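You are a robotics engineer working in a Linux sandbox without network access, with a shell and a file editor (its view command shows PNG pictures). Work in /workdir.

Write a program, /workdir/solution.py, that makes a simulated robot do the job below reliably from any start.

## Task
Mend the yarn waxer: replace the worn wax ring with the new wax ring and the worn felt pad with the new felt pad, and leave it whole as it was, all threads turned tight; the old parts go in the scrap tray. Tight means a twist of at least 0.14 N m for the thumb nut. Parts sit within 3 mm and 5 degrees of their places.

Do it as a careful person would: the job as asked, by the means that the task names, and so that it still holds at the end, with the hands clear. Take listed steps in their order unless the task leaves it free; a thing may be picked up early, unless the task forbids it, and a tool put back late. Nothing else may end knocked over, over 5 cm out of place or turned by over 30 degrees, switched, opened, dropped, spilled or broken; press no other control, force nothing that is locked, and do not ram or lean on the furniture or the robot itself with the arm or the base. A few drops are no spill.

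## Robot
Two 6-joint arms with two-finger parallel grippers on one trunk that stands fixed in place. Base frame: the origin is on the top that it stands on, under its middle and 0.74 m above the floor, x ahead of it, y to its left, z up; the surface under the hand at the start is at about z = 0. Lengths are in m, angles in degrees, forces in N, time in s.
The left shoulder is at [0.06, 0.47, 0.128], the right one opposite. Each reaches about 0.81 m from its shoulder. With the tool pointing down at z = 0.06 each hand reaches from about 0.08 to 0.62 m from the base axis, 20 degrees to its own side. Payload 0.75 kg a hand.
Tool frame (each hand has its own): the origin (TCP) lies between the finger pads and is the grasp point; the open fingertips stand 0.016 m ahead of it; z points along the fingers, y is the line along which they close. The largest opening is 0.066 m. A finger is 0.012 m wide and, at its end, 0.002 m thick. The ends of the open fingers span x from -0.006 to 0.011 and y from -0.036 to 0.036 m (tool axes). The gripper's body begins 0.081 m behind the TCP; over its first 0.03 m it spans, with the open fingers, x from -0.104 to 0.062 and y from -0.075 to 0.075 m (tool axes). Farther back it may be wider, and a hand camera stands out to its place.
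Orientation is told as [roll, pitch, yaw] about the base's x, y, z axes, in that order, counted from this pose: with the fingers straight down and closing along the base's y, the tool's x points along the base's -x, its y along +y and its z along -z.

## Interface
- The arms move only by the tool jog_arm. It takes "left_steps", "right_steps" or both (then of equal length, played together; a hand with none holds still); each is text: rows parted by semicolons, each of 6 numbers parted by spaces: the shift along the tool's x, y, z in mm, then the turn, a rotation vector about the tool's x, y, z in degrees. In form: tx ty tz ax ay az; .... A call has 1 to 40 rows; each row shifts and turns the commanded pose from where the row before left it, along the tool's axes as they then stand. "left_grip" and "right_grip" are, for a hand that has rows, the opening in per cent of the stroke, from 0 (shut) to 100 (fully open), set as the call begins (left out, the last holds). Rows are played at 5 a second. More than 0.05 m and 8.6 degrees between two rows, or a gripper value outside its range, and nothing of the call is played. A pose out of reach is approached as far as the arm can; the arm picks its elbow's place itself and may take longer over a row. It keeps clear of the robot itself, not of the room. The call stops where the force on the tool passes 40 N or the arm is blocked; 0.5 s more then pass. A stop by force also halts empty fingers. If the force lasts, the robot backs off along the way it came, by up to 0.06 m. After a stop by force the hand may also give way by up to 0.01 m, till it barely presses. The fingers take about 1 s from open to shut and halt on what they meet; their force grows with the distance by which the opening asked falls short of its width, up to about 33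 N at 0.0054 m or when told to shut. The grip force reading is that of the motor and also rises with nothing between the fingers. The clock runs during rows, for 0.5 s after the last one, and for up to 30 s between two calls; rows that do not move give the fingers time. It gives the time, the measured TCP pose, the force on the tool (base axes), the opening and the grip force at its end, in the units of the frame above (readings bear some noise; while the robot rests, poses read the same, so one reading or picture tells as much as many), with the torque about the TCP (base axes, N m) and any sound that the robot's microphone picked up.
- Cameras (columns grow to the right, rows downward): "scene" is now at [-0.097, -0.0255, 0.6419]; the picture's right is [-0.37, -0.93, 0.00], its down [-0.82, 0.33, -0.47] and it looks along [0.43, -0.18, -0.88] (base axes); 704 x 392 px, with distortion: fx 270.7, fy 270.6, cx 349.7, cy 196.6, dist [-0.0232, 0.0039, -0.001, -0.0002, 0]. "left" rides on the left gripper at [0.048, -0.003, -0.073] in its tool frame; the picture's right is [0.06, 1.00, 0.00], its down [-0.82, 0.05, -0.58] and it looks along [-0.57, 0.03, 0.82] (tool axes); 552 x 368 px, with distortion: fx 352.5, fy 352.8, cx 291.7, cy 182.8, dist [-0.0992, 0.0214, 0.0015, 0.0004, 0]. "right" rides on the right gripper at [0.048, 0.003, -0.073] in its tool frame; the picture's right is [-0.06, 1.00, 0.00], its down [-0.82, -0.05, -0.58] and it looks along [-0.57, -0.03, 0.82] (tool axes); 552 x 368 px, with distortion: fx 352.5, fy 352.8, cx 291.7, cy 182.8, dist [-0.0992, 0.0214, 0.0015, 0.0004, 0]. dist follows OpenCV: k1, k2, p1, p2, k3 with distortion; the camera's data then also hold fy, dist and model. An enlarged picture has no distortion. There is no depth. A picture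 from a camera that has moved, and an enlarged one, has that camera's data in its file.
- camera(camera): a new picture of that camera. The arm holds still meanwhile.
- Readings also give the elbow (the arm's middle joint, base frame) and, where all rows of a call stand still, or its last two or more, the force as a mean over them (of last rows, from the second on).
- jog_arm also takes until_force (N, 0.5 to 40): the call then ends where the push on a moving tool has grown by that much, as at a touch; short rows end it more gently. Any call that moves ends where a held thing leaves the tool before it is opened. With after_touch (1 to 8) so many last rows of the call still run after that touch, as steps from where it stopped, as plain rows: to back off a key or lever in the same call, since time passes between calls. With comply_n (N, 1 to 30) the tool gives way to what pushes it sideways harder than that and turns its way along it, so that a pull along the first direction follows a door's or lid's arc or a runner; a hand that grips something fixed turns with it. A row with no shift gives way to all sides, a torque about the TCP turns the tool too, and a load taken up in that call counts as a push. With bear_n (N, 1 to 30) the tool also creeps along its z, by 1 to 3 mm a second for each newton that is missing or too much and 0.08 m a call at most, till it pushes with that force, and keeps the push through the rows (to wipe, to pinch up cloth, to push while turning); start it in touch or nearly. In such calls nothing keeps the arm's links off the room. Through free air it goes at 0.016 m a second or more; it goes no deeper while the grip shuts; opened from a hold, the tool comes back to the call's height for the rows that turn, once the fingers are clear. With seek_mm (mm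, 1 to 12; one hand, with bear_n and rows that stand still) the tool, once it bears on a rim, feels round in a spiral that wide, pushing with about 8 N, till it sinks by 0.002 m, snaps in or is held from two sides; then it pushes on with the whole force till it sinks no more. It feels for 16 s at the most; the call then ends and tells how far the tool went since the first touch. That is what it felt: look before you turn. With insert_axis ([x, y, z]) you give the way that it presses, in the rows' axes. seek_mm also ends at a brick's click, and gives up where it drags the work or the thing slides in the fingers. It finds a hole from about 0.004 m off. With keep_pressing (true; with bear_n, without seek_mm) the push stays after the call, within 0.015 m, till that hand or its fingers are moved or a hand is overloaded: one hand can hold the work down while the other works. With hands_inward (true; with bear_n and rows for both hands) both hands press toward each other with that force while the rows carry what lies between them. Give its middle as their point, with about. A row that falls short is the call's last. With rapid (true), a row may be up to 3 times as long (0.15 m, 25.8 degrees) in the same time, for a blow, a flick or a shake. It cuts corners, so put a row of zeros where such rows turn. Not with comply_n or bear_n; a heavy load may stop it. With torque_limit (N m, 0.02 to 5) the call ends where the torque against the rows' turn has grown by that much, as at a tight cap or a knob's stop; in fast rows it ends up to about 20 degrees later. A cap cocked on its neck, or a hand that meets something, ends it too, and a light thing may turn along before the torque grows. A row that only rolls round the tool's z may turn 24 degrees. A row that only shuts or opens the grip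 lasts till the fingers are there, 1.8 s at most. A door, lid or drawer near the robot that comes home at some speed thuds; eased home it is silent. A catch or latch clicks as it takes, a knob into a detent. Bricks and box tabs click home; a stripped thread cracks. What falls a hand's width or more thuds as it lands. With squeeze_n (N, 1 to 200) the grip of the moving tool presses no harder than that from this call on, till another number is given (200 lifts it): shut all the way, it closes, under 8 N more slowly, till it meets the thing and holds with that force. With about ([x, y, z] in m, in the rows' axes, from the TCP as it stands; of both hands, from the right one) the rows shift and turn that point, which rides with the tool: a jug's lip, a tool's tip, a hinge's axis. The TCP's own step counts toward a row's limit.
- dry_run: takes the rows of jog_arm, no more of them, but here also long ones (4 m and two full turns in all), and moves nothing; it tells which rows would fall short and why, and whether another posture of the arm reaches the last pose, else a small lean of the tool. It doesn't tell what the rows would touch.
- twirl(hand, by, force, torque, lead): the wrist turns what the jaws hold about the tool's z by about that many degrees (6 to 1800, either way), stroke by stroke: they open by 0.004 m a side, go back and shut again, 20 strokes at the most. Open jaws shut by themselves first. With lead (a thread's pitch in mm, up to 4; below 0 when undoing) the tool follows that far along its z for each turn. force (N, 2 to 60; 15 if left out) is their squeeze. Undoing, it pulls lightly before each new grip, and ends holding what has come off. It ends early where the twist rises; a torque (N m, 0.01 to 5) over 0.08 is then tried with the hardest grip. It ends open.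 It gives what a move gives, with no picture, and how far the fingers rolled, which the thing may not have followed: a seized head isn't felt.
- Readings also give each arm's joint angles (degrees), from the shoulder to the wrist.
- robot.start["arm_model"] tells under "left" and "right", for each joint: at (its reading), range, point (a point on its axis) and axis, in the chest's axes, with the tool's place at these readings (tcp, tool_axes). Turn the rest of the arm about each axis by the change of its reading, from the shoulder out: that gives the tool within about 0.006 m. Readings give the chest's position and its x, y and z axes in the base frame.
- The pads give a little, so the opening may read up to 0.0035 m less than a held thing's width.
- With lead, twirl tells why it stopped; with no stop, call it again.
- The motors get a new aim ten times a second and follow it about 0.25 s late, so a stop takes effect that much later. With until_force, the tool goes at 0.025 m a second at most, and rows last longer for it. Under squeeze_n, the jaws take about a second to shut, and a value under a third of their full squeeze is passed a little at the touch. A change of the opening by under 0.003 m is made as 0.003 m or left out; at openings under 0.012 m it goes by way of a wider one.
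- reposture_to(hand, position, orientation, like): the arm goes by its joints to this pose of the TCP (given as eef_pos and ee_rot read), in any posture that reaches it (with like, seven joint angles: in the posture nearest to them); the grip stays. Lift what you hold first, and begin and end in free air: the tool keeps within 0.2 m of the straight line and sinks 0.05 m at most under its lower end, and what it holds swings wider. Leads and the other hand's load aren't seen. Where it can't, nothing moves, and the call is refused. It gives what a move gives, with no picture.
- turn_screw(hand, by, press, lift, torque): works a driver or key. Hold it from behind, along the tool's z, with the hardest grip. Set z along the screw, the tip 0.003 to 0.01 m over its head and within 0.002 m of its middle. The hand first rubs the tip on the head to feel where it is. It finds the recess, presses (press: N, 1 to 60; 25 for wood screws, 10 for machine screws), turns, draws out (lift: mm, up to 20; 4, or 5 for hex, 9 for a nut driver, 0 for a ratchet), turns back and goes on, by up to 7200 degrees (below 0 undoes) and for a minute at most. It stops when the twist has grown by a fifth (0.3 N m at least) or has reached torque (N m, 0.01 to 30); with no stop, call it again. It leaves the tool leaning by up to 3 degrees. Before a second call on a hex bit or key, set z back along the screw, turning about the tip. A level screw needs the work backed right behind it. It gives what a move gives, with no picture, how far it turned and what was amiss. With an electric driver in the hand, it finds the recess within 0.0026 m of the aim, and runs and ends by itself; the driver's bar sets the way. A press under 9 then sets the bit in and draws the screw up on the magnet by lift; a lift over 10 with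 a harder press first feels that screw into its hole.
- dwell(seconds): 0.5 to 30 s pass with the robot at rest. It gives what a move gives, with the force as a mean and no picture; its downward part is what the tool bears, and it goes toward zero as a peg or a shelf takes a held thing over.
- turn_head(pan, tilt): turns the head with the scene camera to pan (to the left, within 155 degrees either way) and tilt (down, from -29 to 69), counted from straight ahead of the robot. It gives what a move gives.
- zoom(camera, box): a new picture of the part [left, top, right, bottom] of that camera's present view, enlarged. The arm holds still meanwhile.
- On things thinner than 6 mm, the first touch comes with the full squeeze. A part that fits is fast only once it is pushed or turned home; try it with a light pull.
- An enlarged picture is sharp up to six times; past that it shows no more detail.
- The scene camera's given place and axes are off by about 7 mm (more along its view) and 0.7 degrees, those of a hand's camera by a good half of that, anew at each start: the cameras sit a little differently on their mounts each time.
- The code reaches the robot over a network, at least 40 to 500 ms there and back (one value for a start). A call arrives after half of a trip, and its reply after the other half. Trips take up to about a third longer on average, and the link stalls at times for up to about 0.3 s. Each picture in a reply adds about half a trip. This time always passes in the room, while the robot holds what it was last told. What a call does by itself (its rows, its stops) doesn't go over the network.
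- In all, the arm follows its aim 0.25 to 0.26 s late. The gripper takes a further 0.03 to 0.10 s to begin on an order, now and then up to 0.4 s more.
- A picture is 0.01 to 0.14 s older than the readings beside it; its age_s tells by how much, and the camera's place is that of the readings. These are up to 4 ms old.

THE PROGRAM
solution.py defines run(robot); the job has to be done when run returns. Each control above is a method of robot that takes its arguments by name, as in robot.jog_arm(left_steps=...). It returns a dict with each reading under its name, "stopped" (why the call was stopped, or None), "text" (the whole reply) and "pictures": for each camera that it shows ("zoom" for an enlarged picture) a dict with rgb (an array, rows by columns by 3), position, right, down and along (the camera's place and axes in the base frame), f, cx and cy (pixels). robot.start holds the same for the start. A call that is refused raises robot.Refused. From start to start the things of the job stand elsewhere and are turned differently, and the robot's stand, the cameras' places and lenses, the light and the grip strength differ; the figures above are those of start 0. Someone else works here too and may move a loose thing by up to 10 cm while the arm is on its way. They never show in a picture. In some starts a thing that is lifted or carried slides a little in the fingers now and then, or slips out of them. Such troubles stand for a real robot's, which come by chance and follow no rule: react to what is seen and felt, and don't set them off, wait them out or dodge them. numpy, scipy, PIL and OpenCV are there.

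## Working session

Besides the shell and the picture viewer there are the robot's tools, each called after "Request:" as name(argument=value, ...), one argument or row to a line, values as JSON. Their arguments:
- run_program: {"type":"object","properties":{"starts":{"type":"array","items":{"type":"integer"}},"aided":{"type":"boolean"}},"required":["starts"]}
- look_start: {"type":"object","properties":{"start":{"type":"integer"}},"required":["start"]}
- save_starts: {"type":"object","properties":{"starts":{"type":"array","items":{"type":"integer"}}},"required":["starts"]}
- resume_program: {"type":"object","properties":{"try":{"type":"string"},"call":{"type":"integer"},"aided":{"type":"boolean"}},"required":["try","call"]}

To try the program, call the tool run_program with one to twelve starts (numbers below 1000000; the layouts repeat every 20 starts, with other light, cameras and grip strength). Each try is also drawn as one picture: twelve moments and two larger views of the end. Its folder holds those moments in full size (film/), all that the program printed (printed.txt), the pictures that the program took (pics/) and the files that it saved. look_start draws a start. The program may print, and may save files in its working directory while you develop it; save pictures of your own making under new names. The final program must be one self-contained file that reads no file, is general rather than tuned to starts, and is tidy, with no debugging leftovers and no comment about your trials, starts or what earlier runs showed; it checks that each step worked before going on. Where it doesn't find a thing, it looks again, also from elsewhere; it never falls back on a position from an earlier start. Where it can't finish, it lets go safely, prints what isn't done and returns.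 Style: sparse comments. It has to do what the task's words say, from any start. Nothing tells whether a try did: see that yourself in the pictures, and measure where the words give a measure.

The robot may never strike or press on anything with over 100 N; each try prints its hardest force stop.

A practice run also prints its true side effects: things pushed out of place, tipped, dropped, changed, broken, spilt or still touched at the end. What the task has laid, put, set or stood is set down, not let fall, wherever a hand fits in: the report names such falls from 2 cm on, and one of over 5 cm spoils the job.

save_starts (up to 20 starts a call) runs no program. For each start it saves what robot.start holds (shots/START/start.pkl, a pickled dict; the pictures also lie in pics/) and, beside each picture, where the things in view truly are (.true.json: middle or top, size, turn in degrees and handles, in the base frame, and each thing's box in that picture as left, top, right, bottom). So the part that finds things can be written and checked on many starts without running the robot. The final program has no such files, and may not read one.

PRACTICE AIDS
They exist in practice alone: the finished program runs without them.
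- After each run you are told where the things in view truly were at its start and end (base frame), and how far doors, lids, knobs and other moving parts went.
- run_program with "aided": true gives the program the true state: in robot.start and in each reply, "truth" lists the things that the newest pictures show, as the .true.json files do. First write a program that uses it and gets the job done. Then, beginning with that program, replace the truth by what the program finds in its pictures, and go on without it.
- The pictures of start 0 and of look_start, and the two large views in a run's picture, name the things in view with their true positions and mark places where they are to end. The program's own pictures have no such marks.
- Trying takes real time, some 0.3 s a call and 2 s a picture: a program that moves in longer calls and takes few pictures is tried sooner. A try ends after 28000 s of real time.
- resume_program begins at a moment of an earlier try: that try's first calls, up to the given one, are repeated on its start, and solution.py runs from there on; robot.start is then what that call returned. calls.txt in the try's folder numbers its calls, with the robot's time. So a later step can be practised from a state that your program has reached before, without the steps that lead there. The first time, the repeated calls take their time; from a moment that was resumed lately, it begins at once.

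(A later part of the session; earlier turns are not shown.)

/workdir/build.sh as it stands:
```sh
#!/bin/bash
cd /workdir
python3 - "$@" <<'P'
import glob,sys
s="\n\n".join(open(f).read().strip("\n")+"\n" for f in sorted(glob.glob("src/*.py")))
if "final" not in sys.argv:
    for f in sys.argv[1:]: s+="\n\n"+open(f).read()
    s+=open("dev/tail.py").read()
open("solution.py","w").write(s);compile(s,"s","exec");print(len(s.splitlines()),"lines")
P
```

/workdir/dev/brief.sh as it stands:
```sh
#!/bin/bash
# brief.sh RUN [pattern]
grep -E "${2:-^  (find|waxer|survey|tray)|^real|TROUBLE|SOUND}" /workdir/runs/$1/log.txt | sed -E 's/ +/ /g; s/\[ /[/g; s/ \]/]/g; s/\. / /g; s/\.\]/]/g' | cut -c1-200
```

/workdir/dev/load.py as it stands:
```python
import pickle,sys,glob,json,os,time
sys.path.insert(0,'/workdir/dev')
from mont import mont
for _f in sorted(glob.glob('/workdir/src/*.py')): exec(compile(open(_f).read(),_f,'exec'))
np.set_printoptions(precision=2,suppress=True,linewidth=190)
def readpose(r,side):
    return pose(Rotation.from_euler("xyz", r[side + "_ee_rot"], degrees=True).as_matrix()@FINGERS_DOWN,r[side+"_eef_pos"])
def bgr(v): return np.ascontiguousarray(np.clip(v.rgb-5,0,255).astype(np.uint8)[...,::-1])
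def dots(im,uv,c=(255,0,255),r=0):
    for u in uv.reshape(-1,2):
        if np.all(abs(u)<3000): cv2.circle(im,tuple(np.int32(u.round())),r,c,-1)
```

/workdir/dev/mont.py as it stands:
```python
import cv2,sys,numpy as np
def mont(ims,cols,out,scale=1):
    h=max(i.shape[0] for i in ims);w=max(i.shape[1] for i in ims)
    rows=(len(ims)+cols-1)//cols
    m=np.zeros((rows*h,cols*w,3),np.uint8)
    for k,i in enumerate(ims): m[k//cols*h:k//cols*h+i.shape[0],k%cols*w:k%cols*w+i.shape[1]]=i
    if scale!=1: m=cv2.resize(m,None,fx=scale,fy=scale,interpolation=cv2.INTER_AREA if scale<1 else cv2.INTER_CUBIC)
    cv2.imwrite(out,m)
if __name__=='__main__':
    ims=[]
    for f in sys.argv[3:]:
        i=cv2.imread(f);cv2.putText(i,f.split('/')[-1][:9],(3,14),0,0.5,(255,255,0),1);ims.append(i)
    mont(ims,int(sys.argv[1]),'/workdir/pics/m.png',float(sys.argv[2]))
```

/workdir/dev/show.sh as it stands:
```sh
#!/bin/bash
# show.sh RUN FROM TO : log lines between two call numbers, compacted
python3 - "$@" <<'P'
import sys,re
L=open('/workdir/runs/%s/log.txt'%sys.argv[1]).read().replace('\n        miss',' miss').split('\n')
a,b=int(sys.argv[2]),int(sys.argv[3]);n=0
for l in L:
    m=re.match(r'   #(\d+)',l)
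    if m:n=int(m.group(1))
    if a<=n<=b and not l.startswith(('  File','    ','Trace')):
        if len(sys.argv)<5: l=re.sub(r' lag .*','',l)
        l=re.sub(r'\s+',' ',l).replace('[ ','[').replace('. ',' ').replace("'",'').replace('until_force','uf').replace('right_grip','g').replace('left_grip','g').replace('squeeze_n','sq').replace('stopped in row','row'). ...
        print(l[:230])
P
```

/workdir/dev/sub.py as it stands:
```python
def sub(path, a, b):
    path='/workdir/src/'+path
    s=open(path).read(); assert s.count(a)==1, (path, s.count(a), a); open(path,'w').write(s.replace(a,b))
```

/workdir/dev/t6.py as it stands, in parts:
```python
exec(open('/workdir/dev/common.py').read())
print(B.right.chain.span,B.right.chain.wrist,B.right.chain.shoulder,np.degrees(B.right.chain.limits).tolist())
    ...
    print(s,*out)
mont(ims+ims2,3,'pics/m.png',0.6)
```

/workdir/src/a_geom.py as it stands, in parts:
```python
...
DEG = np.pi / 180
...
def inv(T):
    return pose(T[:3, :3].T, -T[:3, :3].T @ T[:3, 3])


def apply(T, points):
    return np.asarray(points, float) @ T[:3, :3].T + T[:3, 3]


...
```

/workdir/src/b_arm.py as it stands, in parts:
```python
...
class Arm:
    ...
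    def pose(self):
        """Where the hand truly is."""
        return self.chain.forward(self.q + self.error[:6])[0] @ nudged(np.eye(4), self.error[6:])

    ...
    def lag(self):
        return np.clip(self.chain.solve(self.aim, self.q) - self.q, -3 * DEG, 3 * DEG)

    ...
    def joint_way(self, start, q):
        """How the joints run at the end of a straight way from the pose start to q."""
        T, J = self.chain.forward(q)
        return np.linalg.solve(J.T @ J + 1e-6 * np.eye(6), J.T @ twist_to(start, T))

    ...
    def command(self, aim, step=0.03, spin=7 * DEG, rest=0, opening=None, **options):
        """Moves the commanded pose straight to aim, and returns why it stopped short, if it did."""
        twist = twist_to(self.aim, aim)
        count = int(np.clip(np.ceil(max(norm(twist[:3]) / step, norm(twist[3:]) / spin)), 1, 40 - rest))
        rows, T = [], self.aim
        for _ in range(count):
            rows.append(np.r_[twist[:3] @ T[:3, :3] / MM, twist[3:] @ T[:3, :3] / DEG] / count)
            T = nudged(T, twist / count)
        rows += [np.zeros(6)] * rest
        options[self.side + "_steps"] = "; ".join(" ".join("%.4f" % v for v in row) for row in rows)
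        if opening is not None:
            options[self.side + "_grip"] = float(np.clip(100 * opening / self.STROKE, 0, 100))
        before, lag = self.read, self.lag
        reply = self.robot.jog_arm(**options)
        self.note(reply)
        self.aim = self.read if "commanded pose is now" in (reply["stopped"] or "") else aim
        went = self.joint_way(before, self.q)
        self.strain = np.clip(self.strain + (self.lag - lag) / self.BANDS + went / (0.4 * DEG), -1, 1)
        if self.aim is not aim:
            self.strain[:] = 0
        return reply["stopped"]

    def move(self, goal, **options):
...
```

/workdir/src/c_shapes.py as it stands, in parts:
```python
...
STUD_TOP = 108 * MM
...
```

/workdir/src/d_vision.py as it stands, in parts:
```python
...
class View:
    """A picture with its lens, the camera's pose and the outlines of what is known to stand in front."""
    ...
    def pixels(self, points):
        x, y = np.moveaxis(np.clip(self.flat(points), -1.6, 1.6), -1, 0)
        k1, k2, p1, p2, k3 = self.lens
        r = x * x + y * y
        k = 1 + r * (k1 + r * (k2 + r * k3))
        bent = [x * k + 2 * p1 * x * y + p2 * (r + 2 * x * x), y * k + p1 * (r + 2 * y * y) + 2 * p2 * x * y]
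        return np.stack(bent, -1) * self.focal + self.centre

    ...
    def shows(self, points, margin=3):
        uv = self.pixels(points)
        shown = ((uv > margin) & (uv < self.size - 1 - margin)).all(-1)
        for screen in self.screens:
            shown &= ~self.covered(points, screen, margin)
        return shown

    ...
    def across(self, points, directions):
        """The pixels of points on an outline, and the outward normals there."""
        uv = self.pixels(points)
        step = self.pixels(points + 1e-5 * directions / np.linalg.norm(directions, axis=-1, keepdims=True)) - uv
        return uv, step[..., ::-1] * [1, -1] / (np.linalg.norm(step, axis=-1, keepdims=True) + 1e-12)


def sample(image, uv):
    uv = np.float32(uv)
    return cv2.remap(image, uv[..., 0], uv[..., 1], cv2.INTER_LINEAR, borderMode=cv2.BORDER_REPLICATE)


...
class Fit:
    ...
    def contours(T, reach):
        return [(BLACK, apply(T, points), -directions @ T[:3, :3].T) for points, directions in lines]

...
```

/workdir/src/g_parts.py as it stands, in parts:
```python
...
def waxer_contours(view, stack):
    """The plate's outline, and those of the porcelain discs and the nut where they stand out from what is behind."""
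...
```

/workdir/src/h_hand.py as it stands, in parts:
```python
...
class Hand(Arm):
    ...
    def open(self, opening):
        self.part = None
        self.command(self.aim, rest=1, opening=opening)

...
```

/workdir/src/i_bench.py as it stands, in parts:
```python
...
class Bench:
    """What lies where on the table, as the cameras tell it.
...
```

```bash
cd /workdir && dev/brief.sh 032_start1 | head -44 | tail -34; grep -n "^take_hold\|^recover" runs/032_start1/log.txt | head -4
```

```text
 find[16] find_on_spindle new felt pad 13 score 0.14 at [164.9 -90 90.4] moved [-0.3 -0.7 21.4] tilt 1 -true [-49.2 -275 77.9]
 find[18] identify new felt pad 5 score 1.07 at [223.3 187.7 8.3] moved [1.1 0.4 -3.7] tilt 2 -true [9.2 2.6 -4.2]
 find[18] identify new felt pad 48 score 1.07 at [223.9 187.8 7.7] moved [1.7 -1 -3.5] tilt 4 -true [9.5 2.8 -4.8]
 waxer[20] True [163.2 -92.7 -0.1] tilt 0.07 -true [7.2 -2.7]
 find[103] measure_hold thumb nut 15 score 0.58 at [167.6 -95.2 119.4] moved [1 -1.8 0.9] tilt 2 -true [10 -3.2 0.9]
 find[103] measure_hold thumb nut 1 score 0.55 at [167.8 -95.1 119.4] moved [1.3 -1.7 0.9] tilt 1 -true [9.9 -3.2 0.9]
 find[107] measure_hold thumb nut 15 score 0.59 at [270.5 -152.2 34.4] moved [-0.2 0.1 0] tilt 2 -true [6.6 -5.4 0.9]
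 find[107] measure_hold thumb nut 1 score 0.59 at [270.6 -152.4 34.5] moved [-0.1 -0.1 0.1] tilt 0 -true [6.6 -5.5 1]
 waxer[115] True [161.8 -94.6 -0] tilt 0.01 -true [6.8 -2.6]
 waxer[118] True [161.7 -94.9 -0] tilt 0.04 -true [6.7 -2.9]
 find[127] measure_hold brass weight 15 score 0.75 at [163.7 -95.1 117.6] moved [-0.1 0.1 0.2] tilt 2 -true [7 -3.1 -0.4]
 find[127] measure_hold brass weight 1 score 0.73 at [163.8 -95 117.5] moved [0 0.2 0.1] tilt 0 -true [6.9 -3.1 -0.5]
 find[131] measure_hold brass weight 15 score 0.70 at [249.6 -193.1 37.9] moved [0.2 -0 -0.1] tilt 3 -true [5.2 -4.1 -0.1]
 find[131] measure_hold brass weight 1 score 0.65 at [249.3 -193.1 38.2] moved [-0 -0.1 0.2] tilt 1 -true [5.5 -4.2 0.1]
 waxer[139] True [161 -95 0.1] tilt 0.00 -true [6 -3]
 waxer[142] True [160.9 -95.4 -0.1] tilt 0.03 -true [5.9 -3.4]
 find[158] measure_hold worn felt pad 15 score 0.11 at [161.7 -109.9 111.5] moved [-0.6 -13 -5.7] tilt 32 -true [7.2 -15.6 41.3]
 find[158] measure_hold worn felt pad 1 score -0.01 at [163.3 -97.3 118.2] moved [0.9 -0.4 1] tilt 0 -true [8.3 -5.3 48.7]
TROUBLE the worn felt pad slipped out of the fingers (after #159)
 waxer[164] True rough [160.9 -94.3 -0] tilt 0.03 -true [5.9 -2.3]
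 survey True [225 -335] [237.5 167.5]
 find[164] find_on_spindle worn felt pad 13 score 0.20 at [160.7 -94.8 67.5] moved [-0.2 -0.4 -1.5] tilt 0 -true [5.7 -2.8 -2]
 find[165] identify worn felt pad 5 score 0.20 at [183.8 -104.6 16.3] moved [3 -3.8 -1] tilt 0 -true [28.8 -12.6 -53.2]
 find[165] identify worn felt pad 48 score 0.20 at [182.4 -103.1 20.4] moved [1.6 -3.8 6.5] tilt 65 -true [23.8 -9 -51.7]
 find[166] identify worn felt pad 5 score 0.12 at [17.1 -0.3 13.6] moved [-6.4 -0.4 13.6] tilt 0 -true [-137.9 91.7 -55.9]
 find[166] identify worn felt pad 48 score 0.27 at [19 6.3 15] moved [-4.5 4.7 9.8] tilt 89 -true [-136.5 93.8 -59.1]
 find[167] identify worn felt pad 5 score 0.07 at [158.4 -449.3 -11.5] moved [4.4 -9.1 -11.5] tilt 0 -true [3.4 -357.3 -81]
 find[167] identify worn felt pad 48 score 0.49 at [152.8 -441.1 20.6] moved [-1.1 -2.4 15.3] tilt 65 -true [1.9 -349.1 -51.5]
 find[168] identify worn felt pad 5 score 0.06 at [156.7 435.4 -11.6] moved [4.2 8 -11.6] tilt 0 -true [1.7 527.3 -81.1]
 find[168] identify worn felt pad 48 score 0.49 at [150.3 436.7 22.1] moved [-2.3 7.9 16.9] tilt 65 -true [-0.7 528.8 -49.9]
TROUBLE the worn felt pad is out of reach (after #168)
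 waxer[170] True rough [160.9 -94.3 -0] tilt 0.02 -true [5.9 -2.3]
 survey True [225 -335] [237.5 167.5]
 find[170] find_on_spindle worn felt pad 13 score 0.20 at [160.5 -94.7 67.8] moved [-0.4 -0.3 -1.2] tilt 0 -true [5.5 -2.7 -1.7]
209:take_hold right brass weight (after #113)
266:take_hold right worn felt pad (after #137)
313:recover worn felt pad (after #159)
342:recover worn felt pad (after #168)
```

```bash
cd /workdir && dev/show.sh 032_start1 139 159; cat > dev/common.py <<'E'
exec(open('/workdir/dev/load.py').read())
def mkparts():
    st=pickle.load(open('/workdir/shots/0/start.pkl','rb'))
    class Rb: start=st
    b=Bench(Rb)
    return b,{p.name:p for p in vars(b).values() if isinstance(p,Part)}
B,P=mkparts()
TN={"new wax ring":"wax ring","new felt pad":"felt pad"}
def load(run): return pickle.load(open('/workdir/runs/%s/log.pkl'%run,'rb'))
def viewof(e):
    v=View(e['pic']); v.pose=e['pose'].copy(); v.screens=list(e['screens']); return v
def truebottom(e,name):
    t=e['truth'].get(TN.get(name,name))
    if t is None: return np.full(3,np.nan)
    return np.array(t['centre'])-[0,0,t['size'][2]/2]
E
cat > dev/v1.py <<'E'
exec(open('/workdir/dev/common.py').read())
# v1.py cols size run:n,n,n ...   (best find per view and part)
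cols,S=int(sys.argv[1]),int(sys.argv[2]); ims=[]; Z=float(os.environ.get('Z',1.6))
for arg in sys.argv[3:]:
  run,sel=arg.split(':'); best={}
  for e in load(run):
    if e['kind']=='part' and (str(e['n']) in sel.split(',') or sel in e['name'] or sel==e['how']):
        k=(e['n'],e['name'])
        if k not in best or e['score']>best[k]['score']: best[k]=e
  for e in best.values():
    v=viewof(e); p=P[e['name']]; im=(255*(bgr(v)/255.)**0.8).astype(np.uint8)
    uv=v.pixels(apply(e['fit'],p.solid)); c=(uv.min(0)+uv.max(0))/2; s=S/(Z*np.ptp(uv,axis=0).max())
    M=np.array([[s,0,S/2-s*c[0]],[0,s,S/2-s*c[1]]]); im=cv2.warpAffine(im,M,(S,S),flags=cv2.INTER_CUBIC)
    for _,pts,_ in p.contours(v)(e['fit'],2): dots(im,v.pixels(pts[::2])*s+M[:,2],(255,0,255),1)
    cv2.putText(im,'%s %d %.2f'%(run[9:],e['n'],e['score']),(3,14),0,.5,(255,255,0),1); ims.append(im)
mont(ims,cols,'pics/m.png')
E
Z=3 python3 dev/v1.py 4 320 032_start1:158,164,167,103
```

```text
 #139 camera {camera: right}
 waxer[139] True [161 -95 0.1] tilt 0.00 -true [6 -3.]
 #140 r [-79 3.2 15.3 -0.3 0.8 0.1] {uf: 20} p [154.7 -95.1 144.4] F [-0.9 -4.7 -1.7] tz 0.02 w 66.1/0.1 miss [-2 -1.9 -0.4]
close_on right worn felt pad (after #140)
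 #141 r [4.9 -4 41 -0.2 0 0.6] {uf: 20, g: 72.62} p [155.5 -99.7 109.1] F [0.6 0.3 1.9] tz 0.00 w 48.1/0.1 miss [-1.3 -6.6 2.4]
 #142 camera {camera: right}
 waxer[142] True [160.9 -95.4 -0.1] tilt 0.03 -true [5.9 -3.4]
 #143 r [-2.5 1.8 9.8 -0.1 0.4 -0.2] {uf: 12} p [154.9 -97.5 97.3] F [0.4 0.4 2.4] tz 0.03 w 48.1/0.1 miss [-2.3 -4.4 -1.1]
 #144 r [-0.2 -1.6 4.2 0.2 -0.2 -0.1] {uf: 12} p [155.3 -96.7 94 ] F [0.3 0.9 2.5] tz 0.01 w 48.1/0.0 miss [-1.9 -3.6 1.1]
 #145 r [1.5 -1.2 6 0.2 0.2 -0 ] {uf: 12} p [155.6 -98.4 88.1] F [-0.4 0.2 1.3] tz -0.02 w 48.1/0.1 miss [-1.7 -5.3 0.3]
 #146 r [-5.1 0.1 -3.2 -0.1 -0.8 0.1] p [156.2 -97.5 87.5] F [-0.8 -4.5 -0.6] tz -0.02 w 48.1/0.1 miss [-1.1 -4.4 -0.4]
 #147 r [0.1 0.2 -2.2 -0.1 -0.4 0.1] p [156.6 -97 87.6] F [-1.7 -1.7 -0.3] tz 0.09 w 48.1/0.1 miss [-0.7 -3.9 -0.2]
 #148 r [0.7 0.7 -0.9 0 -0 -0.1] p [156.6 -96.8 87.6] F [-0.1 -0.8 -1.2] tz 0.00 w 48.1/0.1 miss [-0.6 -3.7 -0.2]
 #149 r [0 0 0 0 0 0.] {sq: 200, g: 44.63} p [155.1 -96.2 87.7] F [-0.8 2.2 0.5] tz -0.01 w 29.7/2.5 
draw_off right (after #149)
slide right (after #149)
 #150 r [3.4 -0.6 -14.9 -0 0.7 -0 ] {uf: 15} p [154 -99 91.1] F [-1.4 -1 0.5] tz 0.04 w 29.3/0.6 STOP the held thing left the tool miss [-2.3 -2.5 -6.5]
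 #151 r [0 0 0 0 0 0.] {sq: 6, g: 0.0} p [154 -98.7 91.2] F [0.2 -0.2 0.2] tz 0.00 w 26.6/4.8 
 #152 r [0 0 0 0 0 0.] {sq: 200, g: 44.63} p [154 -98.7 91.2] F [-0.9 -1.2 -0.6] tz 0.00 w 29.7/0.0 
 #153 r [-4.7 -1.9 -12.8 0.2 -2.2 0.3] {uf: 15} p [154.5 -98.4 95.1] F [-0.9 1.1 -3.8] tz 0.00 w 29.9/0.2 miss [-1.8 -1.9 -2.5]
 #154 r [-0.8 -0.9 -12.4 0.1 -0.2 0.1] {uf: 15} p [157.8 -96.4 107.7] F [0.1 0.8 -1.9] tz 0.00 w 29.7/0.0 miss [1.5 0.1 0.4]
 #155 r [0.9 2.3 -9.5 -0.4 0 -0.2] {uf: 15} p [156.5 -96.5 117.7] F [0.2 0.4 -3.2] tz 0.01 w 29.7/0.0 miss [0.3 0 0.5]
 #156 r [0.5 0.6 -9.3 0.1 0.2 -0.2] {uf: 15} p [156.6 -96 126.8] F [0.2 0.7 -3.1] tz -0.02 w 29.7/0.1 miss [0.4 0.6 -0.2]
 #157 r [1.1 0.4 -10 0.2 0.1 -0.2] {uf: 15} p [156.5 -97 136 ] F [1.2 0.8 -3.3] tz -0.05 w 29.7/0.1 miss [0.3 -0.4 -0.8]
 #158 camera {camera: right}
 find[158] measure_hold worn felt pad 15 score 0.11 at [161.7 -109.9 111.5] moved [-0.6 -13 -5.7] tilt 32 -true [7.2 -15.6 41.3]
 find[158] measure_hold worn felt pad 1 score -0.01 at [163.3 -97.3 118.2] moved [0.9 -0.4 1 ] tilt 0 -true [8.3 -5.3 48.7]
 #159 r [0 0 0 0 0 0.] {sq: 6, g: 0.0} p [156.6 -96.1 138.3] F [1.8 2.2 -2.2] tz 0.00 w 0.0/0.0 
TROUBLE the worn felt pad slipped out of the fingers (after #159)
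recover worn felt pad (after #159)
```

View /workdir/pics/m.png

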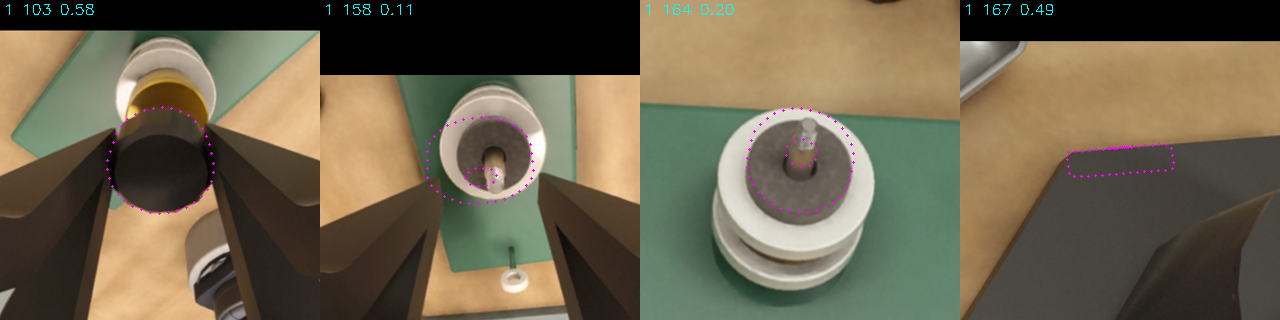

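```bash
cd /workdir && dev/show.sh 032_start1 132 150 1 | grep miss | sed -E 's/ p \[.* miss/ miss/' | cut -c1-170; cat > dev/v2.py <<'E'
exec(open('/workdir/dev/common.py').read())
cols=int(sys.argv[1]); ims=[]
for arg in sys.argv[2:]:
  run,sel=arg.split(':'); last={}
  for e in load(run):
    if e['kind']=='waxer' and str(e['n']) in sel.split(','): last[e['n']]=e
  for e in last.values():
    v=viewof(e); im=bgr(v).copy()
    for _,pts,_ in waxer_contours(v,{P[n]:h for n,h in e['stack'].items()})(e['T'],2): dots(im,v.pixels(pts[v.shows(pts)]),(255,0,255),1)
    dots(im,v.pixels(apply(e['T'],[[0,0,STUD_TOP]])),(0,255,255),2)
    cv2.putText(im,'%s %d %s'%(run[9:],e['n'],e['ok']),(3,14),0,.5,(255,255,0),1); ims.append(cv2.resize(im,(int(im.shape[1]*368/im.shape[0]),368)))
mont(ims,cols,'pics/m.png')
E
python3 dev/v2.py 2 032_start1:164,16
```

```text
 #132 r [-2.6 2 23.9 1.3 0.3 -0.7] {uf: 10} miss [-2 0.4 -1.5] lag [-0.05, 2.19, 1.65, 0.31, -2.54] s [1 1 1 -1 -1.]
 #133 r [-0.6 -3.7 8.4 -0.1 -0.2 0.9] {uf: 10} miss [0.3 -0.9 1.2] lag [-0.31, 2.36, 1.69, 0.41, -2.86] s [-1 1 1 -0.6 -1 ]
 #134 r [-0.4 1 12.9 -0 -0.1 -0.1] {uf: 10} miss [1.2 -0.5 6.8] lag [-0.1, 3.0, 2.13, 0.57, -3.0] s [0.1 1 1 -0.3 -1 ]
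 #136 r [-2.8 0.4 -31.1 -0.1 -0.4 -0 ] miss [1 0.1 5.7] lag [0.35, 2.3, 2.0, 0.55, -3.0] s [1 -1 -1 -0.1 1 ]
 #137 r [2.5 0.6 -111.3 -0.3 1.4 -0.3] miss [-1.2 4.4 -1.2] lag [-0.08, 0.98, 3.0, 0.32, -3.0] s [-0.5 -1 -1 0 1 ]
 #138 r [32.2 107.5 -0.4 -0.4 -0.9 -15.5] {g: 100.0} miss [-1.4 -4.9 -0.5] lag [-0.09, 1.27, 3.0, 0.97, -3.0] s [1 -1 1 1 -1.]
 #140 r [-79 3.2 15.3 -0.3 0.8 0.1] {uf: 20} miss [-2 -1.9 -0.4] lag [-0.15, 2.16, 2.69, 1.15, -3.0] s [-0.3 1 -1 1 1 ]
 #141 r [4.9 -4 41 -0.2 0 0.6] {uf: 20, g: 72.62} miss [-1.3 -6.6 2.4] lag [-0.29, 3.0, 2.81, 1.27, -3.0] s [-1 1 1 1 -1.]
 #143 r [-2.5 1.8 9.8 -0.1 0.4 -0.2] {uf: 12} miss [-2.3 -4.4 -1.1] lag [-0.05, 2.85, 2.64, 1.08, -3.0] s [-0.3 1 1 1 -1 ]
 #144 r [-0.2 -1.6 4.2 0.2 -0.2 -0.1] {uf: 12} miss [-1.9 -3.6 1.1] lag [-0.14, 2.82, 2.89, 0.89, -3.0] s [-0.9 1 1 0.2 -1 ]
 #145 r [1.5 -1.2 6 0.2 0.2 -0 ] {uf: 12} miss [-1.7 -5.3 0.3] lag [-0.21, 3.0, 2.58, 0.95, -3.0] s [-1 1 1 -0.1 -1 ]
 #146 r [-5.1 0.1 -3.2 -0.1 -0.8 0.1] miss [-1.1 -4.4 -0.4] lag [-0.21, 2.89, 2.03, 1.05, -3.0] s [-1 1 -1 0.3 -0.5]
 #147 r [0.1 0.2 -2.2 -0.1 -0.4 0.1] miss [-0.7 -3.9 -0.2] lag [-0.14, 2.49, 2.17, 1.03, -3.0] s [-0.8 0.3 -0.6 0.5 -0.9]
 #148 r [0.7 0.7 -0.9 0 -0 -0.1] miss [-0.6 -3.7 -0.2] lag [-0.03, 2.26, 2.3, 0.99, -3.0] s [-0.1 -0 -0.4 0.4 -0.9]
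 #150 r [3.4 -0.6 -14.9 -0 0.7 -0 ] {uf: 15} miss [-2.3 -2.5 -6.5] lag [0.0, 0.0, -0.0, -0.0, 0.0] s [0 0 0 0 0.]
```

View /workdir/pics/m.png

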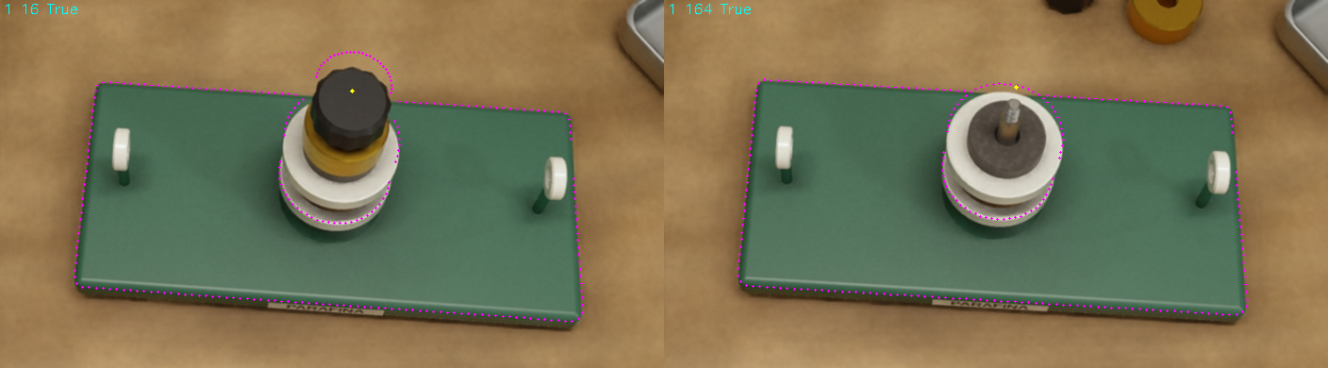

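```bash
cd /workdir && dev/show.sh 032_start1 1 133 1 | grep -E " r \[" | sed -E 's/ p \[.* miss \[[^]]*\]//; s/ s \[.*//; s/ p \[.*//' | cut -c1-120 | awk 'NR<26 || NR>78'
```

```text
 #1 r [13 -190.6 88.4 -0.7 -1 0.2] lag [-0.42, -0.47, 0.09, -0.54, 0.07]
 #12 r [-24.8 296.1 49 0.7 -0.1 -74.7] {g: 100.0} lag [0.2, 0.54, -0.8, 0.29, -0.01]
 #14 r [51.8 -284 -56.6 -3.1 0.3 76 ] lag [0.39, 0.5, -0.86, -0.44, 0.21]
 #19 r [-35.1 319 58.5 2.3 0.8 -75.4] {g: 100.0} lag [-0.28, 0.37, -0.43, 0.25, -0.23]
 #21 r [-26.3 13.1 2.4 -0.9 1.2 58.1] lag [-0.35, 0.36, -0.66, 0.76, 0.14]
 #22 r [-3.5 31.9 1.8 -0.1 -0.2 56.8] {g: 69.59} lag [-0.05, 0.4, -0.96, 0.68, 0.2]
 #23 r [1.3 -1.7 12.1 0.2 -0.1 -0.2] {uf: 20} lag [0.28, 0.32, 0.25, 0.52, -0.1]
 #24 r [-0.4 -2.1 12.4 0.3 -0.4 -0.3] {uf: 12} lag [0.29, 0.18, 0.48, 0.34, -0.22]
 #25 r [-0.9 -0.1 15.2 -0.1 -0.1 -0 ] {uf: 12} lag [0.31, 0.24, 0.59, 0.18, -0.4]
 #26 r [-0.3 0.4 6.9 -0.1 -0.1 -0.1] {uf: 12} lag [0.27, 0.3, 0.23, 0.37, 0.07]
 #27 r [1.7 2.6 -5.2 -0.2 0.3 0.1] lag [0.14, 0.24, -0.45, 0.65, -0.1]
 #28 r [0 0 0 0 0 0.] {sq: 200, g: 0.0}
 #29 r [0 0 -0.5 0 0 -168 ]
 #30 r [0 0 0 0 0 0.] {g: 63.54}
 #31 r [0 0 0 0 0 168.2]
 #32 r [-3.7 -3.7 -1.6 -0.2 0.3 0.3] lag [-0.24, -0.99, 0.07, 0.71, -0.05]
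 #33 r [3.1 7 -8.4 -1.4 0.7 0.1] lag [-0.22, -1.0, -0.39, 0.66, -0.14]
 #34 r [-2.7 -5 5.6 0.9 -0.5 -0.2] lag [-0.09, -0.96, -0.11, 0.51, 0.39]
 #35 r [0 0 0 0 0 0.] {sq: 200, g: 0.0}
 #36 r [0 0 -0.5 0 0 -168 ]
 #37 r [0 0 0 0 0 0.] {g: 63.54}
 #38 r [0 0 0 0 0 167.6]
 #39 r [0.9 2.7 0.3 0 -0.2 0.5] lag [-0.12, -0.17, -0.71, 0.43, 0.36]
 #40 r [0 0 0 0 0 0.] {sq: 200, g: 0.0}
 #41 r [0 0 -0.5 0 0 -168 ]
 #95 r [0 0 0 0 0 0.] {g: 63.54}
 #96 r [0 0 0 0 0 167.5]
 #97 r [-1.9 -3.6 7.3 0.4 -0.2 0.4] lag [-0.06, -0.67, 0.88, 0.59, -0.82]
 #98 r [2.5 3.4 -5.6 -0.9 0.6 -0.4] lag [-0.03, -0.78, 0.13, 0.4, -0.72]
 #99 r [0 0 0 0 0 0.] {sq: 200, g: 0.0}
 #100 r [0 0 -0.5 0 0 -168 ]
 #101 r [0.6 1 -5.3 -0.2 0.2 -0 ] {uf: 20} lag [-0.23, -0.64, -0.33, 0.49, -0.13]
 #102 r [0.8 -2.3 -11.7 0.7 -0 -0.1] {uf: 12} lag [0.08, -0.88, 0.09, 0.13, -0.69]
 #104 r [-0.2 0.3 -19.1 -0 -0 -0.1] lag [0.03, -0.81, -0.21, 0.14, -0.44]
 #105 r [59.7 -95.1 5.6 -0.5 1.8 68.8] lag [-0.12, 0.18, 0.7, 0.18, -0.98]
 #106 r [4.1 -2.1 110 0.1 0.5 0.3] {uf: 20} lag [0.06, 0.61, 0.83, 0.04, -0.7]
 #108 r [-2.2 3.6 20.3 0.2 0.5 -0.3] {uf: 10} lag [0.37, 0.65, 0.87, 0.29, -0.9]
 #109 r [-0.3 -1.4 10.6 -0.2 -0.1 0.2] {uf: 10} lag [0.04, 0.71, 0.89, 0.53, -1.07]
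 #110 r [-0.6 -0.9 12.4 -0.1 -0.1 0.1] {uf: 10} lag [-0.08, 1.82, 1.4, 0.57, -2.37]
 #111 r [0 0 0 0 0 0.] {g: 63.24}
 #112 r [-6.4 0.8 -31.8 -0 -1.6 -0.1] lag [-0.01, 0.89, 1.03, 0.48, -2.21]
 #113 r [-1.9 1.9 -112.2 -0.2 -0 -0.4] lag [-0.25, 0.28, 1.51, 0.59, -2.08]
 #114 r [79.5 107.1 1.3 -0.3 1.4 -14.7] {g: 100.0} lag [0.0, 0.56, 1.96, 0.92, -2.12]
 #116 r [-80 5.2 17.1 -0.2 -0.1 0.1] {uf: 20} lag [-0.05, 0.95, 1.92, 1.13, -2.42]
 #117 r [7 -4.3 24.2 -0.2 0.2 0.5] {uf: 20, g: 75.64} lag [-0.49, 1.21, 1.83, 1.23, -2.31]
 #119 r [-4.6 -0.5 3.7 -0.1 -0.4 -0.2] {uf: 12} lag [-0.64, 1.37, 1.57, 1.36, -2.46]
 #120 r [1.9 -2.7 14.2 -0.1 0.4 -0.1] {uf: 12} lag [-0.25, 1.83, 1.8, 0.88, -2.1]
 #121 r [0.9 2.2 7.3 0.6 0.7 -0.6] {uf: 12} lag [0.09, 1.83, 1.65, 0.76, -2.08]
 #122 r [0 0 0 0 0 0.] {sq: 16, g: 0.0}
 #123 r [-3.8 -1.1 -22.5 -0.1 -1.7 0 ] {uf: 15} lag [-0.48, 0.27, 1.01, 0.87, -2.07]
 #124 r [0.1 -0.5 -9.5 0 -0.3 0 ] {uf: 15} lag [-0.48, -0.01, 1.47, 0.81, -2.45]
 #125 r [0.9 -0.1 -9.6 0 -0.2 -0 ] {uf: 15} lag [-0.5, 0.01, 1.26, 0.76, -2.35]
 #126 r [-0.9 0 -10.9 0 -0.1 -0 ] {uf: 15} lag [-0.37, 0.15, 1.02, 0.73, -1.76]
 #128 r [-0.2 0.5 -19.7 -0 0 -0.1] lag [-0.38, 0.03, 1.21, 0.74, -1.83]
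 #129 r [57.1 -116.5 2.4 -0.1 0.4 15.6] lag [-0.3, 0.25, 2.27, 0.5, -2.39]
 #130 r [2.7 -2.5 110.4 0.4 1.5 0.1] {uf: 20} lag [-0.08, 2.36, 1.84, 0.23, -2.61]
 #132 r [-2.6 2 23.9 1.3 0.3 -0.7] {uf: 10} lag [-0.05, 2.19, 1.65, 0.31, -2.54]
 #133 r [-0.6 -3.7 8.4 -0.1 -0.2 0.9] {uf: 10} lag [-0.31, 2.36, 1.69, 0.41, -2.86]
```

```bash
cd /workdir && dev/show.sh 032_start1 109 112 | cut -c1-200;  dev/show.sh 032_start1 134 135 | cut -c1-200; sed -n '110,111p' runs/032_start1/calls.txt | cut -c1-400
```

```text
 #109 r [-0.3 -1.4 10.6 -0.2 -0.1 0.2] {uf: 10} p [264.1 -147.8 21.5] F [0.7 1.2 2.4] tz 0.00 w 28.1/33.2 miss [-0.8 0.2 0.6]
 #110 r [-0.6 -0.9 12.4 -0.1 -0.1 0.1] {uf: 10} p [264.9 -146.6 18.5] F [-1 -2.1 0 ] tz -0.02 w 28.1/32.7 STOP touch miss [-0 1.4 9.6]
 #111 r [0 0 0 0 0 0.] {g: 63.24} p [264.8 -146.8 18.5] F [-0.2 -0.2 -0.8] tz -0.03 w 41.9/0.1 
 #112 r [-6.4 0.8 -31.8 -0 -1.6 -0.1] p [266.1 -144.2 42.7] F [-0.7 0.8 -3.6] tz -0.03 w 41.9/0.0 miss [1.5 2.2 4.2]
 #134 r [-0.4 1 12.9 -0 -0.1 -0.1] {uf: 10} p [247.2 -188.6 16.7] F [1.9 1.6 -2.2] tz -0.02 w 33.3/16.3 STOP touch miss [1.2 -0.5 6.8]
 #135 r [0 0 0 0 0 0.] {g: 69.59} p [247.5 -191.8 16.9] F [-0.4 -0.1 -1.3] tz 0.00 w 46.3/0.0 
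110 207.8 s jog_arm
111 209.3 s jog_arm
```

```bash
cd /workdir && cat > dev/x_t.py <<'E'
def run(robot):
    r = robot.jog_arm(right_steps="-0.2 -0.3 4.1 0 0 0; -0.2 -0.3 4.1 0 0 0; -0.2 -0.3 4.1 0 0 0", until_force=10)
    print(r["stopped"], r["right_eef_pos"], r["right_ft_force"])
    print([l for l in r["text"].split("\n") if ":" not in l or len(l) > 70])
    r = robot.jog_arm(right_steps="0 0 0 0 0 0; 0 0 0 0 0 0"); print(r["stopped"], r["right_eef_pos"], r["right_ft_force"])
    r = robot.jog_arm(right_steps="0 0 -10 0 0 0; 0 0 -10 0 0 0"); print(r["stopped"], r["right_eef_pos"], r["right_ft_force"])
E
./build.sh dev/x_t.py
```

```text
1595 lines
```

Request:
resume_program(
  try="runs/032_start1",
  call=109,
)

```text
start 1: the program ran to its end; ended at 210 s after 3 calls; force stops 0; side effects: waxer nut is still touched; picture: runs/033_start1/film.png
truly, at the start (base frame, m): yarn waxer middle [0.156, -0.09, 0.054], turned -99.0 degrees; porcelain disc middle [0.156, -0.09, 0.039], turned -99.0 degrees; wax ring middle [0.133, 0.153, 0.02], turned -90.0 degrees; porcelain disc middle [0.156, -0.09, 0.064], turned -99.0 degrees; felt pad middle [0.214, 0.185, 0.017], turned -132.0 degrees; brass weight middle [0.156, -0.09, 0.086], turned -99.0 degrees; thumb nut middle [0.156, -0.09, 0.105], turned -99.0 degrees; scrap tray top [0.218, -0.33, 0.004], turned -60.0 degrees; leaflet middle [0.502, -0.116, 0.133], turned -92.0 degrees; waxer parts board middle [0.229, 0.171, 0.006], turned -101.0 degrees; scrap tray middle [0.218, -0.33, 0.011], turned -60.0 degrees
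truly, at the end (base frame, m): yarn waxer middle [0.155, -0.092, 0.054], turned -99.0 degrees; porcelain disc middle [0.155, -0.092, 0.039], turned -99.0 degrees; wax ring middle [0.133, 0.153, 0.02], turned -90.0 degrees; porcelain disc middle [0.155, -0.092, 0.064], turned -99.0 degrees; felt pad middle [0.214, 0.185, 0.017], turned -132.0 degrees; brass weight middle [0.155, -0.092, 0.086], turned -99.0 degrees; thumb nut middle [0.263, -0.147, 0.022], turned -15.0 degrees; scrap tray top [0.218, -0.33, 0.004], turned -60.0 degrees; scrap tray middle [0.218, -0.33, 0.011], turned -60.0 degrees; leaflet middle [0.502, -0.116, 0.133], turned -92.0 degrees; waxer parts board middle [0.229, 0.171, 0.006], turned -101.0 degrees
stopped in row 3 (right hand): the force on the tool changed by as much as was asked; the commanded pose now lies on the row's line, as far along as the tool got [0.2653, -0.1461, 0.0182] [-0.5, 0.3, 1.6]
["stopped in row 3 (right hand): the force on the tool changed by as much as was asked; the commanded pose now lies on the row's line, as far along as the tool got"]
None [0.2653, -0.1462, 0.0183] [0.2, -0.1, -0.7]
None [0.2636, -0.1491, 0.0304] [0.1, 0.8, -3.5]
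```

```bash
cd /workdir && python3 - <<'E'
exec(open('/workdir/dev/sub.py').read())
sub('b_arm.py','''        self.aim = self.read if "commanded pose is now" in (reply["stopped"] or "") else aim
        went = self.joint_way(before, self.q)
        self.strain = np.clip(self.strain + (self.lag - lag) / self.BANDS + went / (0.4 * DEG), -1, 1)
        if self.aim is not aim:
            self.strain[:] = 0
        return reply["stopped"]
''','''        if reply["stopped"]:
            self.aim, self.strain = self.read, np.zeros(6)
        else:
            self.aim, went = aim, self.joint_way(before, self.q)
            self.strain = np.clip(self.strain + (self.lag - lag) / self.BANDS + went / (0.4 * DEG), -1, 1)
        return reply["stopped"]
''')
sub('b_arm.py','-3 * DEG, 3 * DEG)','-2.5 * DEG, 2.5 * DEG)')
E
cat > /tmp/p.py <<'E'
exec(open('/workdir/dev/common.py').read())
np.set_printoptions(precision=0)
for run,n in (('032_start1',16),('031_start3',16),('031_start13',16),('032_start1',20)):
    e=[e for e in load(run) if e['kind']=='waxer' and e['n']==n][-1]; v=viewof(e)
    side=np.sign(apply(inv(e['T']),v.pose[:3,3])[1])
    pts=apply(e['T'],[[x,side*0.049,0.007] for x in np.linspace(0.04,0.09,20)]); uv,nm=v.across(pts,np.tile(e['T'][:3,0],(20,1)))
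    nm*=np.sign((nm*(uv-v.pixels(e['T'][:3,3]))).sum(1))[:,None]
    pr=sample(v.rgb,uv[:,None]+np.arange(-14,17,2)[:,None]*nm[:,None]).mean(0)
    print(run,n); print(pr.T)
E
python3 /tmp/p.py
```

```text
032_start1 16
[[ 94.  94. 101. 127. 101.  77.  68.  62.  62.  72.  73.  71.  62.  89. 127. 137.]
 [127. 127. 130. 151. 131. 114. 104.  91.  77.  74.  70.  59.  44.  66.  99. 106.]
 [104. 104. 108. 132. 110.  90.  79.  67.  53.  49.  45.  37.  25.  41.  66.  71.]]
031_start3 16
[[ 94.  95.  64.  51.  44.  42.  44.  46.  59.  59.  86. 107. 115. 120. 124. 127.]
 [115. 116.  91.  80.  66.  52.  48.  45.  45.  38.  59.  76.  82.  86.  89.  92.]
 [ 91.  92.  66.  55.  43.  31.  28.  26.  27.  20.  34.  44.  48.  50.  52.  54.]]
031_start13 16
[[ 79.  70.  55.  48.  47.  46.  44.  45.  59.  45.  50.  68.  97. 110. 118. 121.]
 [107.  97.  81.  70.  64.  61.  58.  54.  52.  30.  32.  44.  65.  74.  81.  84.]
 [ 89.  80.  63.  52.  47.  44.  42.  37.  36.  18.  20.  26.  39.  44.  50.  51.]]
032_start1 20
[[136. 135. 135. 135. 135. 134. 114.  85.  92. 141. 160. 165. 169. 173. 177. 180.]
 [145. 145. 145. 144. 145. 145. 133. 111. 106. 120. 121. 124. 127. 130. 134. 137.]
 [121. 121. 121. 121. 121. 121. 107.  84.  76.  85.  82.  83.  86.  88.  90.  92.]]
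```

```bash
cd /workdir && cat > /tmp/p.py <<'E'
exec(open('/workdir/dev/common.py').read())
ims=[]
for run,n in (('032_start1',16),('031_start3',16),('031_start13',16),('032_start1',20)):
    e=[e for e in load(run) if e['kind']=='waxer' and e['n']==n][-1]; v=viewof(e)
    side=np.sign(apply(inv(e['T']),v.pose[:3,3])[1])
    im=(255*(e['pic']['rgb'][...,::-1]/255.)**0.6).astype(np.uint8)
    for x in (0.02,0.10):
        c=v.pixels(apply(e['T'],[x,side*0.049,0.007])); s=5;S=320
        M=np.array([[s,0,S/2-s*c[0]],[0,s,S/2-s*c[1]]]); ims.append(cv2.warpAffine(im,M,(S,S),flags=cv2.INTER_CUBIC))
mont(ims,4,'pics/m.png')
E
python3 /tmp/p.py
```

```text
(no output)
```

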